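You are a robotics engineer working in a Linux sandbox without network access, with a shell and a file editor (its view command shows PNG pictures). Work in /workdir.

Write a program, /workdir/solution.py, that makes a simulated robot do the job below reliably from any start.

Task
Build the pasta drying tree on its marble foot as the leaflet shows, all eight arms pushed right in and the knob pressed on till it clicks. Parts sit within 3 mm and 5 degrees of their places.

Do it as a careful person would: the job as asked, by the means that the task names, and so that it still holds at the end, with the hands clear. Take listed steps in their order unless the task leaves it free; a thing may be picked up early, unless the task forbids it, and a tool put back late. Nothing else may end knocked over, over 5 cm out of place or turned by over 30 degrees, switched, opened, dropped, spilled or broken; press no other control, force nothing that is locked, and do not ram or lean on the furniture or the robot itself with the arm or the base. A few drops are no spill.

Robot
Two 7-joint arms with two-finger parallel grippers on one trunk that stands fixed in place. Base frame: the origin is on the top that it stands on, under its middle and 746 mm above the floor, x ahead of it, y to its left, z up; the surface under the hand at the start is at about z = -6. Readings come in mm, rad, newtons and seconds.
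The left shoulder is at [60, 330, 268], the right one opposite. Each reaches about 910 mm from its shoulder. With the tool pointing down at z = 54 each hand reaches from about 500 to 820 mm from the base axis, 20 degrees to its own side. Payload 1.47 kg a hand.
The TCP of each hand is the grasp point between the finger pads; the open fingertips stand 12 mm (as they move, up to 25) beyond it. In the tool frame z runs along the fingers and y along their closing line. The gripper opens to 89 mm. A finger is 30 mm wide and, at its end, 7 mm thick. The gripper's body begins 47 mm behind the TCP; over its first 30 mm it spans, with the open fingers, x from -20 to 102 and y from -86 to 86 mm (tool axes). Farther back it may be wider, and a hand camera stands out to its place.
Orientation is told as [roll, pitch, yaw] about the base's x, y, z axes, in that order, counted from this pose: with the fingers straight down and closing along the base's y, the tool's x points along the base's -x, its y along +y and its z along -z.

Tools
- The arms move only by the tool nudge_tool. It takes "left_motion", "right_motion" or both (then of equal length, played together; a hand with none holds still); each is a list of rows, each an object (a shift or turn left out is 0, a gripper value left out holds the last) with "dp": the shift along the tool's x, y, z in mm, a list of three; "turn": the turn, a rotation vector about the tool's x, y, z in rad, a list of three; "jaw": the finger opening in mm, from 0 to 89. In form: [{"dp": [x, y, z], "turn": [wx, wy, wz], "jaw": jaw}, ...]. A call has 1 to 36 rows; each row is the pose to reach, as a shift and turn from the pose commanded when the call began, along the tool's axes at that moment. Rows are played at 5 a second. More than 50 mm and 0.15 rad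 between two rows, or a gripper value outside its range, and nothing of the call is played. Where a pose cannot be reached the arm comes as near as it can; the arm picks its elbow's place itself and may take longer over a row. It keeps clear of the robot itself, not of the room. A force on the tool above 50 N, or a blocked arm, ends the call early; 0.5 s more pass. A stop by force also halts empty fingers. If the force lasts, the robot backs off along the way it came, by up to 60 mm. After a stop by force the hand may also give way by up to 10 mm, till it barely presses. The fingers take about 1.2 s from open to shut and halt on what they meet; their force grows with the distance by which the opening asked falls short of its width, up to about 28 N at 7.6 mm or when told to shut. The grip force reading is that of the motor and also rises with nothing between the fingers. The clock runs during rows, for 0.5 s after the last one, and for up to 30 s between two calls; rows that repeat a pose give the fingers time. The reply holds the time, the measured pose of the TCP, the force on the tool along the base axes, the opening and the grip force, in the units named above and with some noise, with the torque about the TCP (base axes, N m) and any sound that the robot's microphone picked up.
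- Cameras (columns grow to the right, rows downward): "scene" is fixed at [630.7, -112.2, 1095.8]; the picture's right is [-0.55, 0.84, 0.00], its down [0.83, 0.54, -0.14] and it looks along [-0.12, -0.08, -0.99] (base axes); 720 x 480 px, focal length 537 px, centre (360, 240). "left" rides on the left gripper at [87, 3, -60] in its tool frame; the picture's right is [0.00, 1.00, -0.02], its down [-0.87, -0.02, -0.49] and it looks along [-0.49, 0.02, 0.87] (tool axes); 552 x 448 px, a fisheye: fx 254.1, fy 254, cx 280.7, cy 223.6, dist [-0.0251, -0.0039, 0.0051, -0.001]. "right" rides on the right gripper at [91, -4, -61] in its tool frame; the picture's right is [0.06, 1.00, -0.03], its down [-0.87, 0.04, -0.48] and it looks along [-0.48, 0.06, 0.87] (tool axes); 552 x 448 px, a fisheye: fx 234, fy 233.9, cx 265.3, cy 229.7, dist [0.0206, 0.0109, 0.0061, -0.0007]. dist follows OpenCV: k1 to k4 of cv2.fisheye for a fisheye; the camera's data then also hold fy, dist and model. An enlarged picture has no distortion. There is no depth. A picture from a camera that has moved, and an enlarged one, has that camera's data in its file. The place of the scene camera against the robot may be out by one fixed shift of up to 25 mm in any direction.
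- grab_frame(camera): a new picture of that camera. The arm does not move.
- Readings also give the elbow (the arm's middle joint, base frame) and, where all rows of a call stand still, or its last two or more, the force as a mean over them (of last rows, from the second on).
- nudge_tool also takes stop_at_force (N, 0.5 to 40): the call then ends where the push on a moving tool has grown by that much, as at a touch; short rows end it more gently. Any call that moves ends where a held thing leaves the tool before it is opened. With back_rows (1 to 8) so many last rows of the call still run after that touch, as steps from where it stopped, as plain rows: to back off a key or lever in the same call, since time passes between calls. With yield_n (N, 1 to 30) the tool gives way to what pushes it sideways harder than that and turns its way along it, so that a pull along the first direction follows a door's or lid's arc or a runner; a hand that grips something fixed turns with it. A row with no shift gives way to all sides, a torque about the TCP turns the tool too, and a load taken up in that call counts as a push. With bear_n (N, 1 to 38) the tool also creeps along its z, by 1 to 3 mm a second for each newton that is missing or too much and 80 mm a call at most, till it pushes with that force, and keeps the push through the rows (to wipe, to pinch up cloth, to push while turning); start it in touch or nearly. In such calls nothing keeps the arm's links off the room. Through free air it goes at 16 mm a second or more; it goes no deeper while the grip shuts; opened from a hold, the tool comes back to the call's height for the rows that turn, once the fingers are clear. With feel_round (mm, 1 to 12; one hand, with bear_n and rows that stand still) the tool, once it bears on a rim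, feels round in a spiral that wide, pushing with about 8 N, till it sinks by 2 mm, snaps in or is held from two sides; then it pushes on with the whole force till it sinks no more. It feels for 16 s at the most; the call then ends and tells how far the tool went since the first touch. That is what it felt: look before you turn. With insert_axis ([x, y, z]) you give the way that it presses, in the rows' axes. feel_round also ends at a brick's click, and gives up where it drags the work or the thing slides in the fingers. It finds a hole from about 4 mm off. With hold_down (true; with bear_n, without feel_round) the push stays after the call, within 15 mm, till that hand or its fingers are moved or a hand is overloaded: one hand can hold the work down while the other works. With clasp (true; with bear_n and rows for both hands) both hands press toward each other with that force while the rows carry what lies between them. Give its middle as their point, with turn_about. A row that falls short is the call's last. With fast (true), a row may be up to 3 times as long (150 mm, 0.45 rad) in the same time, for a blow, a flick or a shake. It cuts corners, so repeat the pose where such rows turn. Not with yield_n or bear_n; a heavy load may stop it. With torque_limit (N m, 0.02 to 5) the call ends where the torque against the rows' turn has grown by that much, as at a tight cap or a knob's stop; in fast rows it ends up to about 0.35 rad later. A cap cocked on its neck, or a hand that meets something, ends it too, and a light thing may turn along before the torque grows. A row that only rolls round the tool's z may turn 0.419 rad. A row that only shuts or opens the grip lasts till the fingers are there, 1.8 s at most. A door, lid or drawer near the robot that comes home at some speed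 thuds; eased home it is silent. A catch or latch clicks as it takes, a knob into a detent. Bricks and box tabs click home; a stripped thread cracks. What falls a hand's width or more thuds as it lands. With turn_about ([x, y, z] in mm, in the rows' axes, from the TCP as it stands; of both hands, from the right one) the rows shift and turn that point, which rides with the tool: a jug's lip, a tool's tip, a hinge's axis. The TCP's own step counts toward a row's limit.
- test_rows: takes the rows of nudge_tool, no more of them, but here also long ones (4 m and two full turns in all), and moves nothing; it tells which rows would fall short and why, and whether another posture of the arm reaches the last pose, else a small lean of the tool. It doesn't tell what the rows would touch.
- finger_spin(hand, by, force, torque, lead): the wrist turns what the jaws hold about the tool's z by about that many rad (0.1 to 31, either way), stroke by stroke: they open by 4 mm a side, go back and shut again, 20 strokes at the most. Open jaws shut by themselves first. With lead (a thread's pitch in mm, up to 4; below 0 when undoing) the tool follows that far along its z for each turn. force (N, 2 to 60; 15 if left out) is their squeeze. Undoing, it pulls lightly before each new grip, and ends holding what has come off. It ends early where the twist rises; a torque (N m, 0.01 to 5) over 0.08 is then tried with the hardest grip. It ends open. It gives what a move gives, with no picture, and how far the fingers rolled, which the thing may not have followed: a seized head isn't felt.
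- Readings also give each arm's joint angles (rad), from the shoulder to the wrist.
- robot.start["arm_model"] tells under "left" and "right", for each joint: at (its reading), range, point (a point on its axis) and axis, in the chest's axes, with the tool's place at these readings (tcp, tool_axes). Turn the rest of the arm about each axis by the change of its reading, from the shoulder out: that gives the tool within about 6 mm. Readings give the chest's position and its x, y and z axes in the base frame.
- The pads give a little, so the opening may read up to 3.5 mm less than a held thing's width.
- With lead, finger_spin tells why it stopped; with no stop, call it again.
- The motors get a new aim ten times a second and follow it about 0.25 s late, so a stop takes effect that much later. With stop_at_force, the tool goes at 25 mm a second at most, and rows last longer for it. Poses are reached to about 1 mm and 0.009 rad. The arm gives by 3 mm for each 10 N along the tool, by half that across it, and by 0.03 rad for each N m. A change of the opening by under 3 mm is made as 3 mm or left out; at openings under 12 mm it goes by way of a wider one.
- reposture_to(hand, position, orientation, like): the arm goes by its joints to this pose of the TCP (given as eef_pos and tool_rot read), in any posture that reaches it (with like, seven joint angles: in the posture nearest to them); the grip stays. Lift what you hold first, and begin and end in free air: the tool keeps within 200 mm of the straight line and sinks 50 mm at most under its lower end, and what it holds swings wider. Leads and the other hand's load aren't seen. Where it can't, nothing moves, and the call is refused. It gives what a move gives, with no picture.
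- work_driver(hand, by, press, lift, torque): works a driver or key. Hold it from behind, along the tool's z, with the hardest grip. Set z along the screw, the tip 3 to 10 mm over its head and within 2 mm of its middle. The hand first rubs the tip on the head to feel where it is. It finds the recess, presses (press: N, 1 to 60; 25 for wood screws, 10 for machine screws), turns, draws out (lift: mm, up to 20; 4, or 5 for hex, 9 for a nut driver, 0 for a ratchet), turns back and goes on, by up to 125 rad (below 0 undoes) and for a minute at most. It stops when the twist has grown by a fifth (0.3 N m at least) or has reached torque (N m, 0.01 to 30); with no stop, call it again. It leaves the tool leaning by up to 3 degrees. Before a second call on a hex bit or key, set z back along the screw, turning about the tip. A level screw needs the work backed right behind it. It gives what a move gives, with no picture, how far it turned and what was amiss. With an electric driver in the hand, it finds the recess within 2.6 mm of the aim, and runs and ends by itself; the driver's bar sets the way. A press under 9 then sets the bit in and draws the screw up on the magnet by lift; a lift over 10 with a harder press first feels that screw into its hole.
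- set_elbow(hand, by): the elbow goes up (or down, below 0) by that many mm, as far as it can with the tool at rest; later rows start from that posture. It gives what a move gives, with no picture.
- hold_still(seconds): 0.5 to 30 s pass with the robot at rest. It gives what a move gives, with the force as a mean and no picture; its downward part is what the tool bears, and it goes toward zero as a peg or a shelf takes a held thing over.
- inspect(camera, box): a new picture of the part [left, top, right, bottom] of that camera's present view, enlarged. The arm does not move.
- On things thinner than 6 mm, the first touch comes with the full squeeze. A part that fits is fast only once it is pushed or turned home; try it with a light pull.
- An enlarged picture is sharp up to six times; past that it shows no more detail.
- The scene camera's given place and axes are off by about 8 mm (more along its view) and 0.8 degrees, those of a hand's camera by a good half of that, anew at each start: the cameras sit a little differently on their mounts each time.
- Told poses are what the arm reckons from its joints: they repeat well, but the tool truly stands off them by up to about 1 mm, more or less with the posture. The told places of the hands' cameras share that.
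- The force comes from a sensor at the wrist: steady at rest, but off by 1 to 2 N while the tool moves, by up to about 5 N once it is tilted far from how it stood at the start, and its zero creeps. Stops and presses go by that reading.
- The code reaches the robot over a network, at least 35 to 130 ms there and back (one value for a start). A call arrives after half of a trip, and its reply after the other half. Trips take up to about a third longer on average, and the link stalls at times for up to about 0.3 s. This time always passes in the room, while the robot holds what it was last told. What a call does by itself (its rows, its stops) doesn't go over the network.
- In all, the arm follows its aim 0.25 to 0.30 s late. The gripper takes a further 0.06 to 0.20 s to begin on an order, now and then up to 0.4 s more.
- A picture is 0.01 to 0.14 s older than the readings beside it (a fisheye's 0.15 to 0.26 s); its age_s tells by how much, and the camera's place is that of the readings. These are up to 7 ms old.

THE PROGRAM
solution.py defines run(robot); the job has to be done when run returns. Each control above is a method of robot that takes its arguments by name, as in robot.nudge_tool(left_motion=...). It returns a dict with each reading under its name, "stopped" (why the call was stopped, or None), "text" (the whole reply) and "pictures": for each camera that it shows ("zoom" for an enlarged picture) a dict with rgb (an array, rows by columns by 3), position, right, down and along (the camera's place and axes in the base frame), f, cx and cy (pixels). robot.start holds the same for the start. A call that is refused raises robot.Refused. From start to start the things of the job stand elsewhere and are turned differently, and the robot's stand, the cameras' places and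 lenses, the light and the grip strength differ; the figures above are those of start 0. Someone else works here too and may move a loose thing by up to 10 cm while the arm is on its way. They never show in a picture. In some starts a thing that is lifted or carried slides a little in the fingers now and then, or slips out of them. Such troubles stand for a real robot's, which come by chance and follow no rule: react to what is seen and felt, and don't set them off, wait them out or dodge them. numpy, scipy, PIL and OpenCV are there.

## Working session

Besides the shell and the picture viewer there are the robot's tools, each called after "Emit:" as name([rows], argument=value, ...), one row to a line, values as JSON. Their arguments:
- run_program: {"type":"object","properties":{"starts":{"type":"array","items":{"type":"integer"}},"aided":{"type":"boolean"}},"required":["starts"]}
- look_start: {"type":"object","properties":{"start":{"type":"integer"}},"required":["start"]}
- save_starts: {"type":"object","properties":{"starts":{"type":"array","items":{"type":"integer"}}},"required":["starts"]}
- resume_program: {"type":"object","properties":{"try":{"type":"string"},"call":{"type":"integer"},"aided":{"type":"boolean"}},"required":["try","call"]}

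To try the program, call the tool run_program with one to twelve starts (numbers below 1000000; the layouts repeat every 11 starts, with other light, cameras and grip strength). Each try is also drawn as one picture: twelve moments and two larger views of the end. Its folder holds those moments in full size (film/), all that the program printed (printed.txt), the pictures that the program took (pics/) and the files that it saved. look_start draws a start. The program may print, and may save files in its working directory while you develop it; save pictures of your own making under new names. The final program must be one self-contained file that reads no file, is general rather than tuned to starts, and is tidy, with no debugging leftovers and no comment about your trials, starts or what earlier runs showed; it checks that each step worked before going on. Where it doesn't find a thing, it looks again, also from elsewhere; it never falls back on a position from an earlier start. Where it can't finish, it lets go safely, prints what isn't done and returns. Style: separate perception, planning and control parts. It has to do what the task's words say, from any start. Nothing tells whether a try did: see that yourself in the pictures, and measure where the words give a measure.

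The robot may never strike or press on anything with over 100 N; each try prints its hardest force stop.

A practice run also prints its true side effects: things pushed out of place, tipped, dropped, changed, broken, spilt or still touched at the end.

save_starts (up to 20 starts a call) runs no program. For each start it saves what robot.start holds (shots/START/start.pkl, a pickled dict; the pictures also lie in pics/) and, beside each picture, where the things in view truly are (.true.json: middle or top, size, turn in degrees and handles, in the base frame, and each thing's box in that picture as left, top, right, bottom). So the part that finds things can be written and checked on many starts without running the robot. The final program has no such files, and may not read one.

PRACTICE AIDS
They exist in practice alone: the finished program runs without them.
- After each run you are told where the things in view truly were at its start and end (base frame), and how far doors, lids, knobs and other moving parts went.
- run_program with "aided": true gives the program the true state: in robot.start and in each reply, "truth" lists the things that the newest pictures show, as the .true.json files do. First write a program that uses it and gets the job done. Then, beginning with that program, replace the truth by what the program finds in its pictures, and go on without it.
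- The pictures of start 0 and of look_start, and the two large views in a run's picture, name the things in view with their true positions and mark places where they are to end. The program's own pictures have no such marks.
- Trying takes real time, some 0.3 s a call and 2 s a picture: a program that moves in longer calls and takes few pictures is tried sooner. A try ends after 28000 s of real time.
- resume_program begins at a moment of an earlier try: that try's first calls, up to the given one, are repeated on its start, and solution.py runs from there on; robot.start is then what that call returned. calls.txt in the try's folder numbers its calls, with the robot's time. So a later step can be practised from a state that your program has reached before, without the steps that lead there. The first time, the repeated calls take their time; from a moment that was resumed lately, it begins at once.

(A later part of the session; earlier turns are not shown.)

```bash
cd /workdir && ls && wc -l src/*.py dev/*.py && ls runs | tail -30
```

```text
__pycache__
build.sh
dev
fake.sh
pics
rep.sh
runs
sheet.py
shots
solution.py
src
src_bak1
start0
tools_truth.py
   158 src/a_geometry.py
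   440 src/b_perception.py
   705 src/c_planning.py
   125 src/d_control.py
   657 src/e_job.py
    21 dev/e1.py
    27 dev/e2.py
    19 dev/e3.py
    11 dev/e4.py
    18 dev/e5.py
    19 dev/e6.py
     8 dev/e7.py
     5 dev/ed.py
    14 dev/eh.py
    18 dev/end.py
    80 dev/fake.py
    12 dev/fstat.py
    36 dev/kin0.py
    94 dev/lib0.py
    22 dev/logs.py
    22 dev/m1.py
     7 dev/m2.py
    14 dev/m3.py
     9 dev/m4.py
    23 dev/ov.py
    20 dev/ov2.py
    18 dev/p1.py
    60 dev/p2.py
     2 dev/p3.py
     9 dev/p4.py
    14 dev/p5.py
    13 dev/p6.py
    29 dev/p7.py
    21 dev/p8.py
    36 dev/p9.py
    47 dev/pl.py
    50 dev/shim.py
    12 dev/show.py
    39 dev/spy.py
    20 dev/stub.py
    49 dev/study.py
    24 dev/study2.py
    25 dev/study3.py
    10 dev/study4.py
     6 dev/study5.py
    25 dev/x1.py
    23 dev/x2.py
  3116 total
026_start30
026_start31
026_start32
027_start0
027_start1
027_start3
027_start6
028_start0
028_start1
028_start10
028_start2
028_start3
028_start4
028_start7
028_start8
029_start17
029_start6
029_start9
030_start1
030_start10
030_start12
030_start18
030_start2
030_start21
030_start3
030_start4
030_start5
030_start6
030_start7
030_start9
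```

```bash
cd /workdir && cat src/e_job.py
```

```text
# ======================================================================================
# The job
# ======================================================================================

WIDTH = {"post": POST_WIDTH, "head": 2 * NECK_RADIUS, "dowel": 2 * DOWEL_RADIUS, "knob": 2 * KNOB_RADIUS}
SURVEY_SPOTS = [(260, 170), (400, -190), (180, -60), (570, -200), (90, 130), (270, 330), (420, 20), (260, -260)]
PECKS = 1.9 * np.array([(0, 0, 0), X, -X, Y, -Y, 2 * X, -2 * X, X + Y, -X - Y, X - Y, Y - X])    # tries round a hole
SEATING_FORCE = 40.0        # more than a dowel's press fit takes


@dataclass
class Load:
    hand: str
    kind: str
    held: np.ndarray        # the part's pose in the tool's frame


class Job:
    def __init__(self, robot):
        self.rig, self.world = Rig(robot), World()
        self.sight = Sight(self.world, robot.start["pictures"], self.rig.aim)
        self.arms = {hand: ArmModel(robot.start, hand, self.sight.mounts[hand]) for hand in OTHER}
        self.planner = Planner(self.world, self.arms)
        self.tactics = Tactics(self.world, self.planner)
        self.load = None
        self.proud = None           # the hole whose dowel is started but not yet home
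        self.knob_sits = self.knob_clicked = False
        self.tree_missed = False

    # ---- getting about

    def carried(self, hand):
        load = self.load
        return load_balls(load.kind, load.held, self.world.scale) if load and load.hand == hand else ()

    def go(self, hand, posture):
        rig, other = self.rig, OTHER[hand]
        if np.abs(rig.posture(hand) - posture).max() > 0.02:
            rods = self.planner.arm_rods(other, rig.posture(other), rig.opening(other), self.carried(other))
            route = self.planner.path(hand, rig.posture(hand), posture, rods, rig.opening(hand), self.carried(hand))
            if route is None:
                raise Setback(f"the {hand} arm has no free way")
            rig.travel(hand, self.arms[hand], route)

    def park(self, hand):
        self.go(hand, self.planner.rest[hand])

    def begin(self, choice, what, jaw=None, alone=True):
        """Brings a hand to the first pose of a choice, with the other hand out of the way."""
        if choice.mark < 0:
            raise Setback(f"no hand can {what}")
        rig, hand = self.rig, choice.hand
        if alone:
            self.park(OTHER[hand])
        if jaw is not None and jaw < rig.opening(hand) - 8:
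            rig.grip(hand, jaw)
        try:
            self.go(hand, choice.postures[0])
            rig.reach(hand, choice.poses[0], jaw=jaw)
        except Setback:
            self.planner.balked.append((hand, choice.postures[0]))
            raise
        return hand

    def get_ready(self):
        rig = self.rig
        for hand in OTHER:
            rise = max(0, HEADROOM + 50 - rig.pose(hand)[2, 3])
            rig.move(hand, shifted(rig.aim[hand], UP * rise))
        near = {hand: np.linalg.norm(origin(rig.pose(hand)) - self.arms[OTHER[hand]].base) for hand in OTHER}
        for hand in sorted(OTHER, key=near.get):
            self.park(hand)

    # ---- looking

    def look(self, hand, points=None):
        """A picture from a hand's camera, enlarged so as to just show the points."""
        rig = self.rig
        box = None if points is None else self.sight.box(hand, rig.pose(hand), points)
        picture = rig.picture(hand, box)
        return self.sight.view(hand, {side: (rig.pose(side), rig.opening(side)) for side in OTHER}, picture)

    def survey(self, wanted):
        """Looks over the table from one place after another till it has seen so many of each kind."""
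        world, sight = self.world, self.sight
        hands = [hand for hand in OTHER if not self.carried(hand)]
        found = {kind: [] for kind in wanted}
        for spot in world.missed + SURVEY_SPOTS:
            choice = best(choice for hand in hands
                          for choice in self.tactics.vantages(hand, np.r_[spot, world.table], 440, (-30, -15)))
            lacking = [kind for kind in wanted if len(found[kind]) < wanted[kind]]
            if not lacking:
                break
            if choice.mark > 0:
                view = self.look(self.begin(choice, "look", jaw=89))
                for kind in lacking:
                    self.collect(choice.hand, kind, sight.spot(kind, view, wanted[kind] + 2), found[kind], wanted[kind])
        world.missed = []
        for kind, parts in found.items():
            if not parts:
                raise Setback(f"no {kind} is to be seen")
            world.loose[kind] = parts
            world.seen_dowels += [part.copy() for part in parts if kind == "dowel"]
            world.outline += [corner[:2] for part in parts for corner in sight.bounds(kind, part, -5)]

    def collect(self, hand, kind, guesses, found, count):
        """Adds to those found the guesses that an enlarged picture bears out."""
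        for guess in guesses:
            if len(found) < count and not any(same_place(guess, other) for other in found):
                part = self.sight.fit_loose(kind, guess, [self.look(hand, self.sight.bounds(kind, guess, 28))])
                if part is not None and not any(same_place(part, other) for other in found):
                    found.append(part)

    def measure_foot(self):
        """Finds the foot, the table's height, the kit's size and how the cameras sit on the hands."""
        rig, world = self.rig, self.world
        self.survey({"foot": 1})
        world.foot = world.loose.pop("foot")[0]
        world.foot[2, 3] = world.table + FOOT_HEIGHT
        looks = []
        for hand in OTHER:
            for choice in self.tactics.calibration_tour(hand):
                self.begin(choice, "look at the foot")
                looks.append((hand, self.look(hand, self.sight.bounds("foot", world.foot, 22))))
        offsets = self.sight.calibrate(looks)
        if offsets is None:
            raise Setback("the looks at the foot don't agree")
        for hand, offset in offsets.items():
            rig.offset[hand] = rig.offset[hand] + offset
            rig.aim[hand] = shifted(rig.aim[hand], offset)

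    def find_parts(self):
        self.survey({"post": 1, "head": 1, "knob": 1, "dowel": 8})

    def find_tree(self):
        """Finds the foot again, and with it all that it carries."""
        world = self.world
        choice = best(choice for hand in OTHER if not self.carried(hand)
                      for choice in self.tactics.vantages(hand, origin(world.foot), 480, (-45, -30, -15)))
        hand = self.begin(choice, "look for the foot", jaw=89)
        foot = self.sight.hunt_foot(self.look(hand, self.sight.bounds("foot", world.foot, 100)))
        if foot is None:
            raise Setback("the foot is not to be seen")
        shift = (origin(foot) - origin(world.foot)) * [1, 1, 0]
        world.foot = shifted(world.foot, shift)
        world.head = None if world.head is None else shifted(world.head, shift)

    def see(self, hand, kind, guess, margin, window=None):
        """The pose of the foot or of a part that stands on it."""
        view = self.look(hand, self.sight.bounds(window or kind, guess, margin))
        found = self.sight.fit(kind, guess, [view], LYING if kind == "foot" else STANDING)
        if found is None:
            self.tree_missed = True
            raise Setback(f"the {kind} is not where it was")
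        return found

    def see_head(self, hand):
        self.world.head = self.see(hand, "head", self.world.head, 22)

    def locate(self, hand, kind, part):
        """Puts right the pose of a loose part and of those beside it, from where the hand is and from a step aside."""
        rig, world = self.rig, self.world
        here, bounds = rig.aim[hand], self.sight.bounds(kind, part, 18)
        views = []
        aside = self.tactics.step_aside(hand, rig.posture(hand), rig.opening(hand))
        if aside is not None:
            rig.reach(hand, here @ aside)
            views.append(self.look(hand, bounds))
            rig.reach(hand, here)
        views.append(self.look(hand, bounds))
        for other in world.loose[kind]:
            if np.linalg.norm(origin(other) - origin(part)) < 42:
                found = self.sight.fit_loose(kind, other, views)
                if found is not None:
                    other[:] = found
                elif other is part:
                    self.lose(kind, origin(part))
                    raise Setback(f"the {kind} is not where it was")

    # ---- taking and putting

    def take(self, kind, part, hands=tuple(OTHER)):
        """Looks at a loose part from close by, grips it and lifts it."""
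        rig, world = self.rig, self.world
        choice = self.close_in(kind, part, hands)
        hand, (clear, over, grasp) = choice.hand, choice.poses
        rig.reach(hand, over, jaw=OPENING[kind])
        window = self.sight.bounds(kind, part, 25)
        before = self.look(hand, window) if kind == "dowel" else None
        self.grasp(hand, kind, grasp, bite(choice.option) - LEAST_BITE if kind == "dowel" else 4.5)
        held = inverse(rig.pose(hand)) @ grasp @ choice.option
        held = pose(origin(held) * [1, 0, 1], np.cross(axis(held), axis(held) * [1, 0, 1])) @ pose(turn=turn_of(held))
        lain = rig.aim[hand]
        if kind == "dowel" and self.tactics.is_jammed(part):
            self.unhook(choice, part)
        self.load = Load(hand, kind, held)
        rig.move(hand, shifted(lain, UP * 14), over, step=6)
        self.check_load()
        if before and not self.sight.rest_stayed(part, before, self.look(hand, window)):
            world.stuck.append(part.copy())
            rig.move(hand, lain, step=3, guard=6, free=False)
            self.let_go(hand, OPENING[kind], over)
            raise Setback("the rest came up with the dowel")
        world.loose[kind] = [other for other in world.loose[kind] if other is not part]
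        rig.reach(hand, clear, step=15)

    def close_in(self, kind, part, hands):
        """Brings a hand over a loose part; gives the way to take it as it is seen from there."""
        choice = self.tactics.taking(kind, part, hands)
        for _ in range(3):
            hand = self.begin(choice, f"take the {kind}", jaw=56)
            self.locate(hand, kind, part)
            choice = self.tactics.taking(kind, part, hands, like=choice)
            if choice.hand == hand and np.abs(choice.postures[0] - self.rig.posture(hand)).max() < ALIKE + 0.1:
                return choice
        raise Setback(f"no grip on the {kind} holds up to a close look")

    def grasp(self, hand, kind, tool, slack=4.5):
        """Lowers the open fingers round a part, to within slack of a pose, and shuts them on it."""
        rig = self.rig
        idle = rig.force(hand)
        for _ in range(2):
            rig.move(hand, tool, step=3, guard=5, free=False)
            self.ease(hand, idle)
            if rig.pose(hand)[2, 3] - tool[2, 3] < slack:
                break
        else:
            self.world.futile.append(tool)
            raise Setback(f"the fingers met something above the {kind}")
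        width = rig.grip(hand, 0)
        if not -4 < width - WIDTH[kind] * self.world.scale < 2.5:
            self.world.futile.append(tool)
            raise Setback(f"the fingers shut to {width} mm, which is not the {kind}")

    def unhook(self, taking, dowel):
        """Works a gripped dowel out from between the lugs while the other hand's fingertips hold the rest down."""
        rig, hand = self.rig, taking.hand
        choice = self.tactics.pinning(taking, dowel)
        if choice.mark < 0:
            return
        helper = self.begin(choice, "hold the rest down", jaw=0, alone=False)
        clear, over, touch = choice.poses
        self.world.futile.append(touch)
        rig.reach(helper, over, step=12)
        rig.move(helper, shifted(touch, -UP * 14), step=2, guard=12, free=False)
        for move in [move @ rig.aim[hand] for move in self.tactics.unhooking(dowel)]:
            rig.move(hand, move, step=1.2, free=False)
        rig.move(helper, over, clear, step=12)

    def ease(self, hand, idle):
        """Lifts a hand that bears on something till it just doesn't."""
        for _ in range(3):
            push = (self.rig.force(hand) - idle)[2]
            if push < 1.2:
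                return
            self.rig.move(hand, shifted(self.rig.aim[hand], UP * (0.7 + push / 3)), free=False)

    def lose(self, kind, near):
        self.world.loose[kind] = []
        self.world.missed.append(near[:2])

    def need(self, kind, count=1):
        if not self.world.loose[kind]:
            self.survey({kind: count})

    def check_load(self):
        load = self.load
        if self.rig.opening(load.hand) < WIDTH[load.kind] * self.world.scale - 5:
            self.load = None
            self.lose(load.kind, origin(self.rig.pose(load.hand)))
            raise Setback(f"the {load.kind} slipped out of the fingers")

    def check_hold(self):
        """Sees with the carrying hand's camera how its load lies in the fingers."""
        self.check_load()
        load, tool = self.load, self.rig.pose(self.load.hand)
        view = self.look(load.hand, self.sight.bounds(load.kind, tool @ load.held, 10, held=load.kind != "dowel"))
        self.fit_load(view, (HELD, SLID))

    def fit_load(self, view, spreads):
        view = view.within(self.rig.pose(self.load.hand))
        for spread in spreads:
            held = self.sight.fit(self.load.kind, self.load.held, [view], spread)
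            if held is not None:
                self.load.held = held
                return True
        return False

    def aim_load(self, goal, at, step=15):
        """Brings the load to a pose, truest at this height on its axis."""
        rig, load = self.rig, self.load
        rig.reach(load.hand, goal @ inverse(load.held), step=step)
        error = self.world.on_axis(goal, at) - self.world.on_axis(rig.pose(load.hand) @ load.held, at)
        if np.linalg.norm(error) > 0.45:
            rig.reach(load.hand, shifted(rig.aim[load.hand], error))

    def lower(self, home, at, depth, force):
        """Lowers the load into or onto its place till it bears; tells how far short of home it is."""
        rig, load = self.rig, self.load
        self.aim_load(shifted(home, UP * (depth + 5)), at)
        rig.move(load.hand, shifted(rig.aim[load.hand], -UP * (depth + 5 + force / 3)), step=2, guard=force, free=False)
        self.check_load()
        return self.world.on_axis(rig.pose(load.hand) @ load.held, at)[2] - self.world.on_axis(home, at)[2]

    def let_go(self, hand, jaw, *retreat):
        self.rig.grip(hand, jaw)
        if self.carried(hand):
            self.load = None
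        self.rig.reach(hand, *retreat)

    def bring(self, kind):
        """Takes the post, head or knob, unless it is in hand, and carries it over its place."""
        if not self.load:
            self.need(kind)
            self.take(kind, self.world.loose[kind][0])
< truncated lines 317-353 >
...ack("the post won't go into the foot")
        self.shift_foot(hand, home)
        world.post_stands = True
        self.let_go(hand, OPENING["post"], backed(rig.aim[hand], 70))

    def shift_foot(self, hand, post):
        """Slides the foot by the post to where the tree has room."""
        rig, world = self.rig, self.world
        grip = post @ inverse(self.load.held)
        shift, angle = origin(world.stand) - origin(world.foot), turn_of(inverse(world.foot) @ world.stand)[2]
        shift[2] = 0
        if np.linalg.norm(shift) > 6 or abs(angle) > 8 * DEG:
            play = unit(shift + 1e-6) * min(7, np.linalg.norm(shift) / 2)
            beyond = angle + 3.5 * DEG * np.sign(angle) * (abs(angle) > 8 * DEG)
            way = [shifted(turned(grip, origin(post), share * beyond), share * (shift + play))
                   for share in (0, 0.5, 1)]
            rig.move(hand, *way, step=6, free=False)
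            grip, world.foot = (shifted(turned(thing, origin(post), angle), shift) for thing in (grip, world.foot))
        rig.move(hand, grip, step=6, free=False)

    def set_head(self):
        rig, world = self.rig, self.world
        if world.head is not None:
            return
        choice, home = self.bring("head")
        hand = choice.hand
        post = world.foot @ pose(UP * (POST_LENGTH / 2 - TENON_LENGTH) * world.scale)
        rig.reach(hand, choice.poses[0] @ pose(-X * 50))
        change = self.see(hand, "post", post, 20) @ inverse(post)
        for offset, twist in itertools.product(PECKS, (0, choice.option)):
            self.check_hold()
            goal = change @ shifted(turned(home, origin(home), twist), offset)
            if self.lower(goal, 0, TENON_LENGTH * world.scale, 6) < 6:
                break
            rig.reach(hand, shifted(rig.aim[hand], UP * 12), step=10)
        else:
            raise Setback("the head won't go onto the post")
        rig.move(hand, goal @ inverse(self.load.held), free=False)
        world.head = change @ world.foot @ pose(UP * (POST_LENGTH - 2 * TENON_LENGTH) * world.scale)
        self.let_go(hand, OPENING["head"], shifted(rig.aim[hand], UP * 55))
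        self.see_head(hand)

    def free_knob(self):
        """Moves the knob aside if the tree's arms would keep the hands from it."""
        if not self.load:
            self.need("knob")
            if self.tactics.knob_is_handy(self.world.loose["knob"][0]):
                return
            self.take("knob", self.world.loose["knob"][0])
        self.put_down()

    def turn_tree(self, angle):
        rig, world = self.rig, self.world
        if not angle:
            return
        choice = self.tactics.turning(angle, [hand for hand in OTHER if not self.carried(hand)])
        hand = self.begin(choice, "turn the tree", jaw=36)
        rig.reach(hand, choice.poses[1], step=5, guard=4)
        if not 5 < rig.grip(hand, 0) < 14:
            raise Setback("the fingers missed the arm by which to turn the tree")
        start = rig.pose(hand)
        way = [turned(rig.aim[hand], origin(world.head), share * angle) for share in np.linspace(0, 1, 9)[1:]]
        rig.move(hand, *way, step=6, free=False)
        world.head = rig.pose(hand) @ inverse(start) @ world.head
        self.let_go(hand, 30, shifted(rig.aim[hand], UP * 50))

    def fetch_dowel(self):
        """Takes a dowel, unless one is in hand, with the tree turned so that a hole is within easy reach."""
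        if not self.load:
            self.need("dowel", 8 - len(self.world.filled))
            angle, hand, dowel = self.tactics.next_arm()
            self.turn_tree(angle)
            self.take("dowel", dowel, [hand])
        self.check_hold()
        self.turn_tree(self.tactics.turn_for(self.load.hand, self.load.held))

    def fit_arm(self, count):
        """Sees to it that so many arms are home."""
        rig, world = self.rig, self.world
        if self.proud is not None:
            ways = [self.tactics.fitting(hand, self.proud) for hand in OTHER]
        elif len(world.filled) >= count:
            return
        else:
            self.fetch_dowel()
            ways = [self.tactics.fitting(self.load.hand, hole, self.load.held) for hole in self.tactics.open_holes()]
        fit, hold = max(ways, key=lambda pair: pair[0].mark)
        hand = self.begin(fit, "bring the dowel to a hole")
        holder = self.hold_head(hold)
        if self.proud is None:
            self.enter_dowel(hand, holder, fit.option)
        self.press_dowel(hand, holder, fit.option)
        self.let_go(holder, OPENING["head"], shifted(rig.aim[holder], UP * 55))

    def hold_head(self, hold):
        holder = self.begin(hold, "hold the head", jaw=OPENING["head"], alone=False)
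        self.see_head(holder)
        grip = self.tactics.neck_grip(bearing(axis(hold.poses[0], 0)))
        self.rig.reach(holder, shifted(grip, UP * 28))
        self.grasp(holder, "head", grip)
        return holder

    def sight_dowel(self, hand, holder, hole):
        """Sees the head and the carried dowel with the same camera, that of the hand that holds the head."""
        rig, world, load = self.rig, self.world, self.load
        self.check_hold()
        self.see_head(holder)
        ahead = world.seat(hole) @ pose(UP * (HOLE_DEPTH * world.scale + 14))
        rig.reach(hand, ahead @ inverse(load.held), step=12)
        self.check_load()
        if not self.fit_load(self.look(holder, self.sight.bounds("dowel", ahead, 14, held=True)), (CHECKED, HELD)):
            raise Setback("the dowel is not to be seen in the fingers")

    def enter_dowel(self, hand, holder, hole):
        """Starts the carried dowel in its hole, firmly enough to stay there, and lets go of it."""
        rig, world = self.rig, self.world
        for offset in PECKS:
            self.sight_dowel(hand, holder, hole)
            seat = world.seat(hole)
            self.aim_load(seat @ pose(offset + UP * (HOLE_DEPTH * world.scale + 4)), -DOWEL_LENGTH / 2)
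            before = rig.aim[hand]
            if self.feed(hand, holder, axis(seat)) - 4 > 5:
                world.filled.add(hole)
                self.proud = hole
                self.let_go(hand, 26, shifted(rig.aim[hand], 45 * axis(seat)))
                return
            rig.reach(hand, shifted(before, 10 * axis(seat)), step=5)
        raise Setback("the dowel won't go into its hole")

    def feed(self, hand, holder, out):
        """Moves the dowel on, yielding sideways, till it meets a firm resistance. Tells how far it went."""
        rig = self.rig
        idle, apart = rig.force(hand), origin(rig.pose(hand)) - origin(rig.pose(holder))
        shift = -10 * out
        for _ in range(8):
            rig.reach(hand, shifted(rig.aim[hand], shift), step=2, free=False)
            self.check_load()
            push = rig.force(hand) - idle
            force, went = push @ out, (apart - origin(rig.pose(hand)) + origin(rig.pose(holder))) @ out
            print('    feed', np.round([force, went - 4], 1), push - force * out)
            if force > 13 or went > 18 or (force > 6 and went < 8):
                break
            shift = np.clip((push - force * out) / 4, -1, 1) - np.clip((15 - force) / 2, 2, 5) * out
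        rig.reach(hand, shifted(rig.aim[hand], out * force / 2), step=3, free=False)
        return went

    def press_dowel(self, hand, holder, hole):
        """Pushes a started dowel home by its end, against the hand on the neck."""
        rig, world = self.rig, self.world
        seat = world.seat(hole)
        behind = self.tactics.push_pose(seat @ pose(UP * (HOLE_DEPTH * world.scale + 2)))
        rig.reach(hand, behind)
        rig.grip(hand, 0)
        rest = origin(rig.aim[holder])
        for _ in range(3):
            short = self.push_end(hand, holder, seat)
            rig.move_both({hand: origin(behind) - origin(rig.aim[hand]), holder: rest - origin(rig.aim[holder])}, 5)
            if short < 0.5:
                break
        rig.reach(hand, shifted(rig.aim[hand], UP * 50))
        if short >= 0.5:
            raise Setback("the dowel won't go right in")
        self.proud = None
        if short == -np.inf:
            world.filled.remove(hole)
            self.lose("dowel", origin(seat))
            raise Setback("the dowel has fallen out of its hole")

    def push_end(self, hand, holder, seat):
        """Pushes harder and harder. The holder keeps its place; the pusher yields so as not to bend the
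        dowel, which would jam. Tells how far short of home it stopped: -inf if there was nothing to push."""
        rig, out = self.rig, axis(seat)
        idle, idle_moment, holder_idle = rig.force(hand), rig.moment(hand), rig.force(holder)
        anchor, root = origin(rig.pose(holder)), self.world.on_axis(seat, (HOLE_DEPTH - DOWEL_LENGTH) / 2)
        length = np.linalg.norm(origin(self.tactics.push_pose(seat)) - root)
        shifts, hard_at = {hand: -20 * out, holder: 4 * out}, []
        for _ in range(18):
            if not rig.move_both(shifts, int(np.linalg.norm(shifts[hand]) / 4) + 1):
                break
            push, give = rig.force(hand) - idle, anchor - origin(rig.pose(holder))
            lever = origin(rig.pose(hand)) + give - root
            bending = 1000 * (rig.moment(hand) - idle_moment) + np.cross(lever, push)
            sideways = np.cross(bending, lever) / (lever @ lever)
            force, short = push @ out, np.linalg.norm(lever) - length
            print('    press', np.round([force, short], 1), sideways, (rig.force(holder) - holder_idle)[2].round(1))
            if short < -6 and force < 3:
                return -np.inf
            hard_at = hard_at + [short] if force > SEATING_FORCE - 8 else []
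            if len(hard_at) > 2 and force > SEATING_FORCE and short < 0.5 and hard_at[-3] - short < 0.7:
                return short
            advance = np.clip((SEATING_FORCE + 4 - force) / 2, -2, 7)
            give[2] = np.clip((rig.force(holder) - holder_idle)[2] / 6, -1, 1)
            shifts = {hand: (give @ out - advance) * out + np.clip((2.5 if short > 0 else 1) * sideways, -3, 3),
                      holder: give + 0.25 * advance * unit(out * [1, 1, 0])}
        return np.inf

    def set_knob(self):
        rig, world = self.rig, self.world
        if self.knob_sits:
            return
        choice, home = self.bring("knob")
        hand = choice.hand
        self.see_head(hand)
        home = shifted(home, world.on_axis(world.head, NECK_TOP) - origin(home))
        for offset in PECKS:
            self.check_hold()
            if self.lower(shifted(home, choice.poses[0][:3, :3] @ offset), 0, (PEG_TOP - NECK_TOP) * world.scale, 4) < 7:
                break
            rig.reach(hand, shifted(rig.aim[hand], UP * 20), step=10)
        else:
            raise Setback("the knob won't go onto its peg")
        self.knob_sits, self.knob_clicked = True, rig.heard("snap", "click")
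        self.let_go(hand, OPENING["knob"], shifted(rig.aim[hand], UP * 45))

    def press_knob(self):
        """Presses on the knob with the shut fingertips, harder and harder, till it has clicked."""
        rig = self.rig
        choice = self.tactics.from_above(NECK_TOP + KNOB_HEIGHT, 0, rig.postures())
        hand, top = self.begin(choice, "press the knob", jaw=0), choice.poses[1]
        rig.reach(hand, shifted(top, UP * 10), step=10)
        idle, sink = rig.force(hand), 12
        for _ in range(12):
            astray = (origin(top) - origin(rig.pose(hand))) * [1, 1, 0]
            rig.move(hand, shifted(rig.aim[hand], astray - UP * sink), step=3, free=False)
            force = (rig.force(hand) - idle)[2]
            self.knob_clicked |= rig.heard("snap", "click")
            print('    knob', np.round([force, rig.pose(hand)[2, 3] - top[2, 3]], 1), self.knob_clicked)
            if force > (20 if self.knob_clicked else SEATING_FORCE):
                break
            sink = np.clip((SEATING_FORCE + 3 - force) / 3, 1, 4)
        rig.reach(hand, choice.poses[0], step=10)
        if not self.knob_clicked:
            raise Setback("the knob has not clicked")

    def square_head(self):
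        """Turns the head to the middle of the play that the post has in it and in the foot."""
        rig = self.rig
        choice = self.tactics.from_above(DISC_TOP + 2, OPENING["head"], rig.postures())
        hand = self.begin(choice, "turn the head", jaw=OPENING["head"])
        self.grasp(hand, "head", choice.poses[1])
        start, stops = rig.aim[hand], []
        for sense in (1, -1):
            rig.twist(hand, sense * 22 * DEG, 0.12)
            stops.append(turn_of(inverse(start) @ rig.pose(hand))[2])
        print('    twist', np.degrees(stops))
        rig.move(hand, start @ pose(turn=UP * np.mean(stops)), step=2, free=False)
        self.let_go(hand, OPENING["head"], shifted(rig.aim[hand], UP * 65))

    def clear_hands(self):
        for hand in OTHER:
            self.park(hand)

    # ---- setbacks

    def draw_back(self):
        """Empty hands let go of what they steady, and both hands rise."""
        rig = self.rig
        if self.load:
            with suppress(Setback):
                self.check_load()
        for hand in OTHER:
            if not self.carried(hand) and 3 < rig.opening(hand) < 80 and rig.reading[f"{hand}_grasp_force"] > 8:
                rig.grip(hand, rig.opening(hand) + 9)
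            if rig.pose(hand)[2, 3] < HEADROOM:
                rig.move(hand, shifted(rig.aim[hand], UP * 25), backed(shifted(rig.aim[hand], UP * 25), 35), step=10)

    def attempt(self, step, tries=12):
        for count in range(1, tries + 1):
            try:
                if count > 1:
                    self.draw_back()
                if self.tree_missed:
                    self.tree_missed = False
                    self.find_tree()
                if self.load and count % 3 == 0:
                    self.put_down()
                step()
                return True
            except Setback as trouble:
                print(f"Setback: {trouble}.")
        return False

    def steps(self):
        return ([("raising the hands", self.get_ready), ("finding the foot", self.measure_foot),
                 ("finding the parts", self.find_parts), ("the post", self.set_post), ("the head", self.set_head),
                 ("laying the knob ready", self.free_knob)]
                + [(f"arm {count}", partial(self.fit_arm, count)) for count in range(1, 9)]
                + [("the knob", self.set_knob), ("pressing the knob on", self.press_knob),
                   ("squaring the head", self.square_head)])

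    def leave(self):
        if self.load:
            self.put_down()
        self.clear_hands()


def run(robot):
    job = Job(robot)
    steps = job.steps()
    while steps and job.attempt(steps[0][1]):
        steps.pop(0)
    if steps:
        print("Not done:", ", ".join(name for name, _ in steps))
        job.attempt(job.draw_back)
    job.attempt(job.leave)
```

```bash
cd /workdir && sed -n 312,358p src/e_job.py
```

```text
    def bring(self, kind):
        """Takes the post, head or knob, unless it is in hand, and carries it over its place."""
        if not self.load:
            self.need(kind)
            self.take(kind, self.world.loose[kind][0])
        choice = self.tactics.mounting(self.load.hand, kind, self.load.held)
        self.begin(choice, f"mount the {kind}")
        self.check_load()
        return choice, choice.poses[1] @ self.load.held

    def put_down(self):
        """Puts the load on a free spot of the table from which it is easily taken."""
        rig, load = self.rig, self.load
        choice = self.tactics.putting(load.hand, load.kind, load.held)
        hand = self.begin(choice, f"put the {load.kind} down")
        self.check_hold()
        self.aim_load(shifted(choice.option, UP * 10), 0)
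        idle = rig.force(hand)
        rig.move(hand, shifted(rig.aim[hand], -UP * 13), step=2, guard=3, free=False)
        self.ease(hand, idle)
        self.world.loose[load.kind].append(choice.option)
        self.let_go(hand, OPENING[load.kind], shifted(rig.aim[hand], UP * 15), choice.poses[0])

    # ---- the steps

    def set_post(self):
        rig, world = self.rig, self.world
        if world.post_stands:
            return
        world.stand = self.tactics.stand()
        choice, home = self.bring("post")
        hand = choice.hand
        foot = self.see(hand, "foot", world.foot, 14, "socket")
        foot = pose(origin(foot), UP * bearing(axis(foot, 0)))
        home, world.foot = foot @ inverse(world.foot) @ home, foot
        for offset in PECKS:
            self.check_hold()
            if self.lower(home @ pose(offset), -POST_LENGTH / 2, TENON_LENGTH * world.scale, 14) < 4:
                break
            rig.reach(hand, shifted(rig.aim[hand], UP * 25), step=10)
        else:
            raise Setback("the post won't go into the foot")
        self.shift_foot(hand, home)
        world.post_stands = True
        self.let_go(hand, OPENING["post"], backed(rig.aim[hand], 70))

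    def shift_foot(self, hand, post):
```

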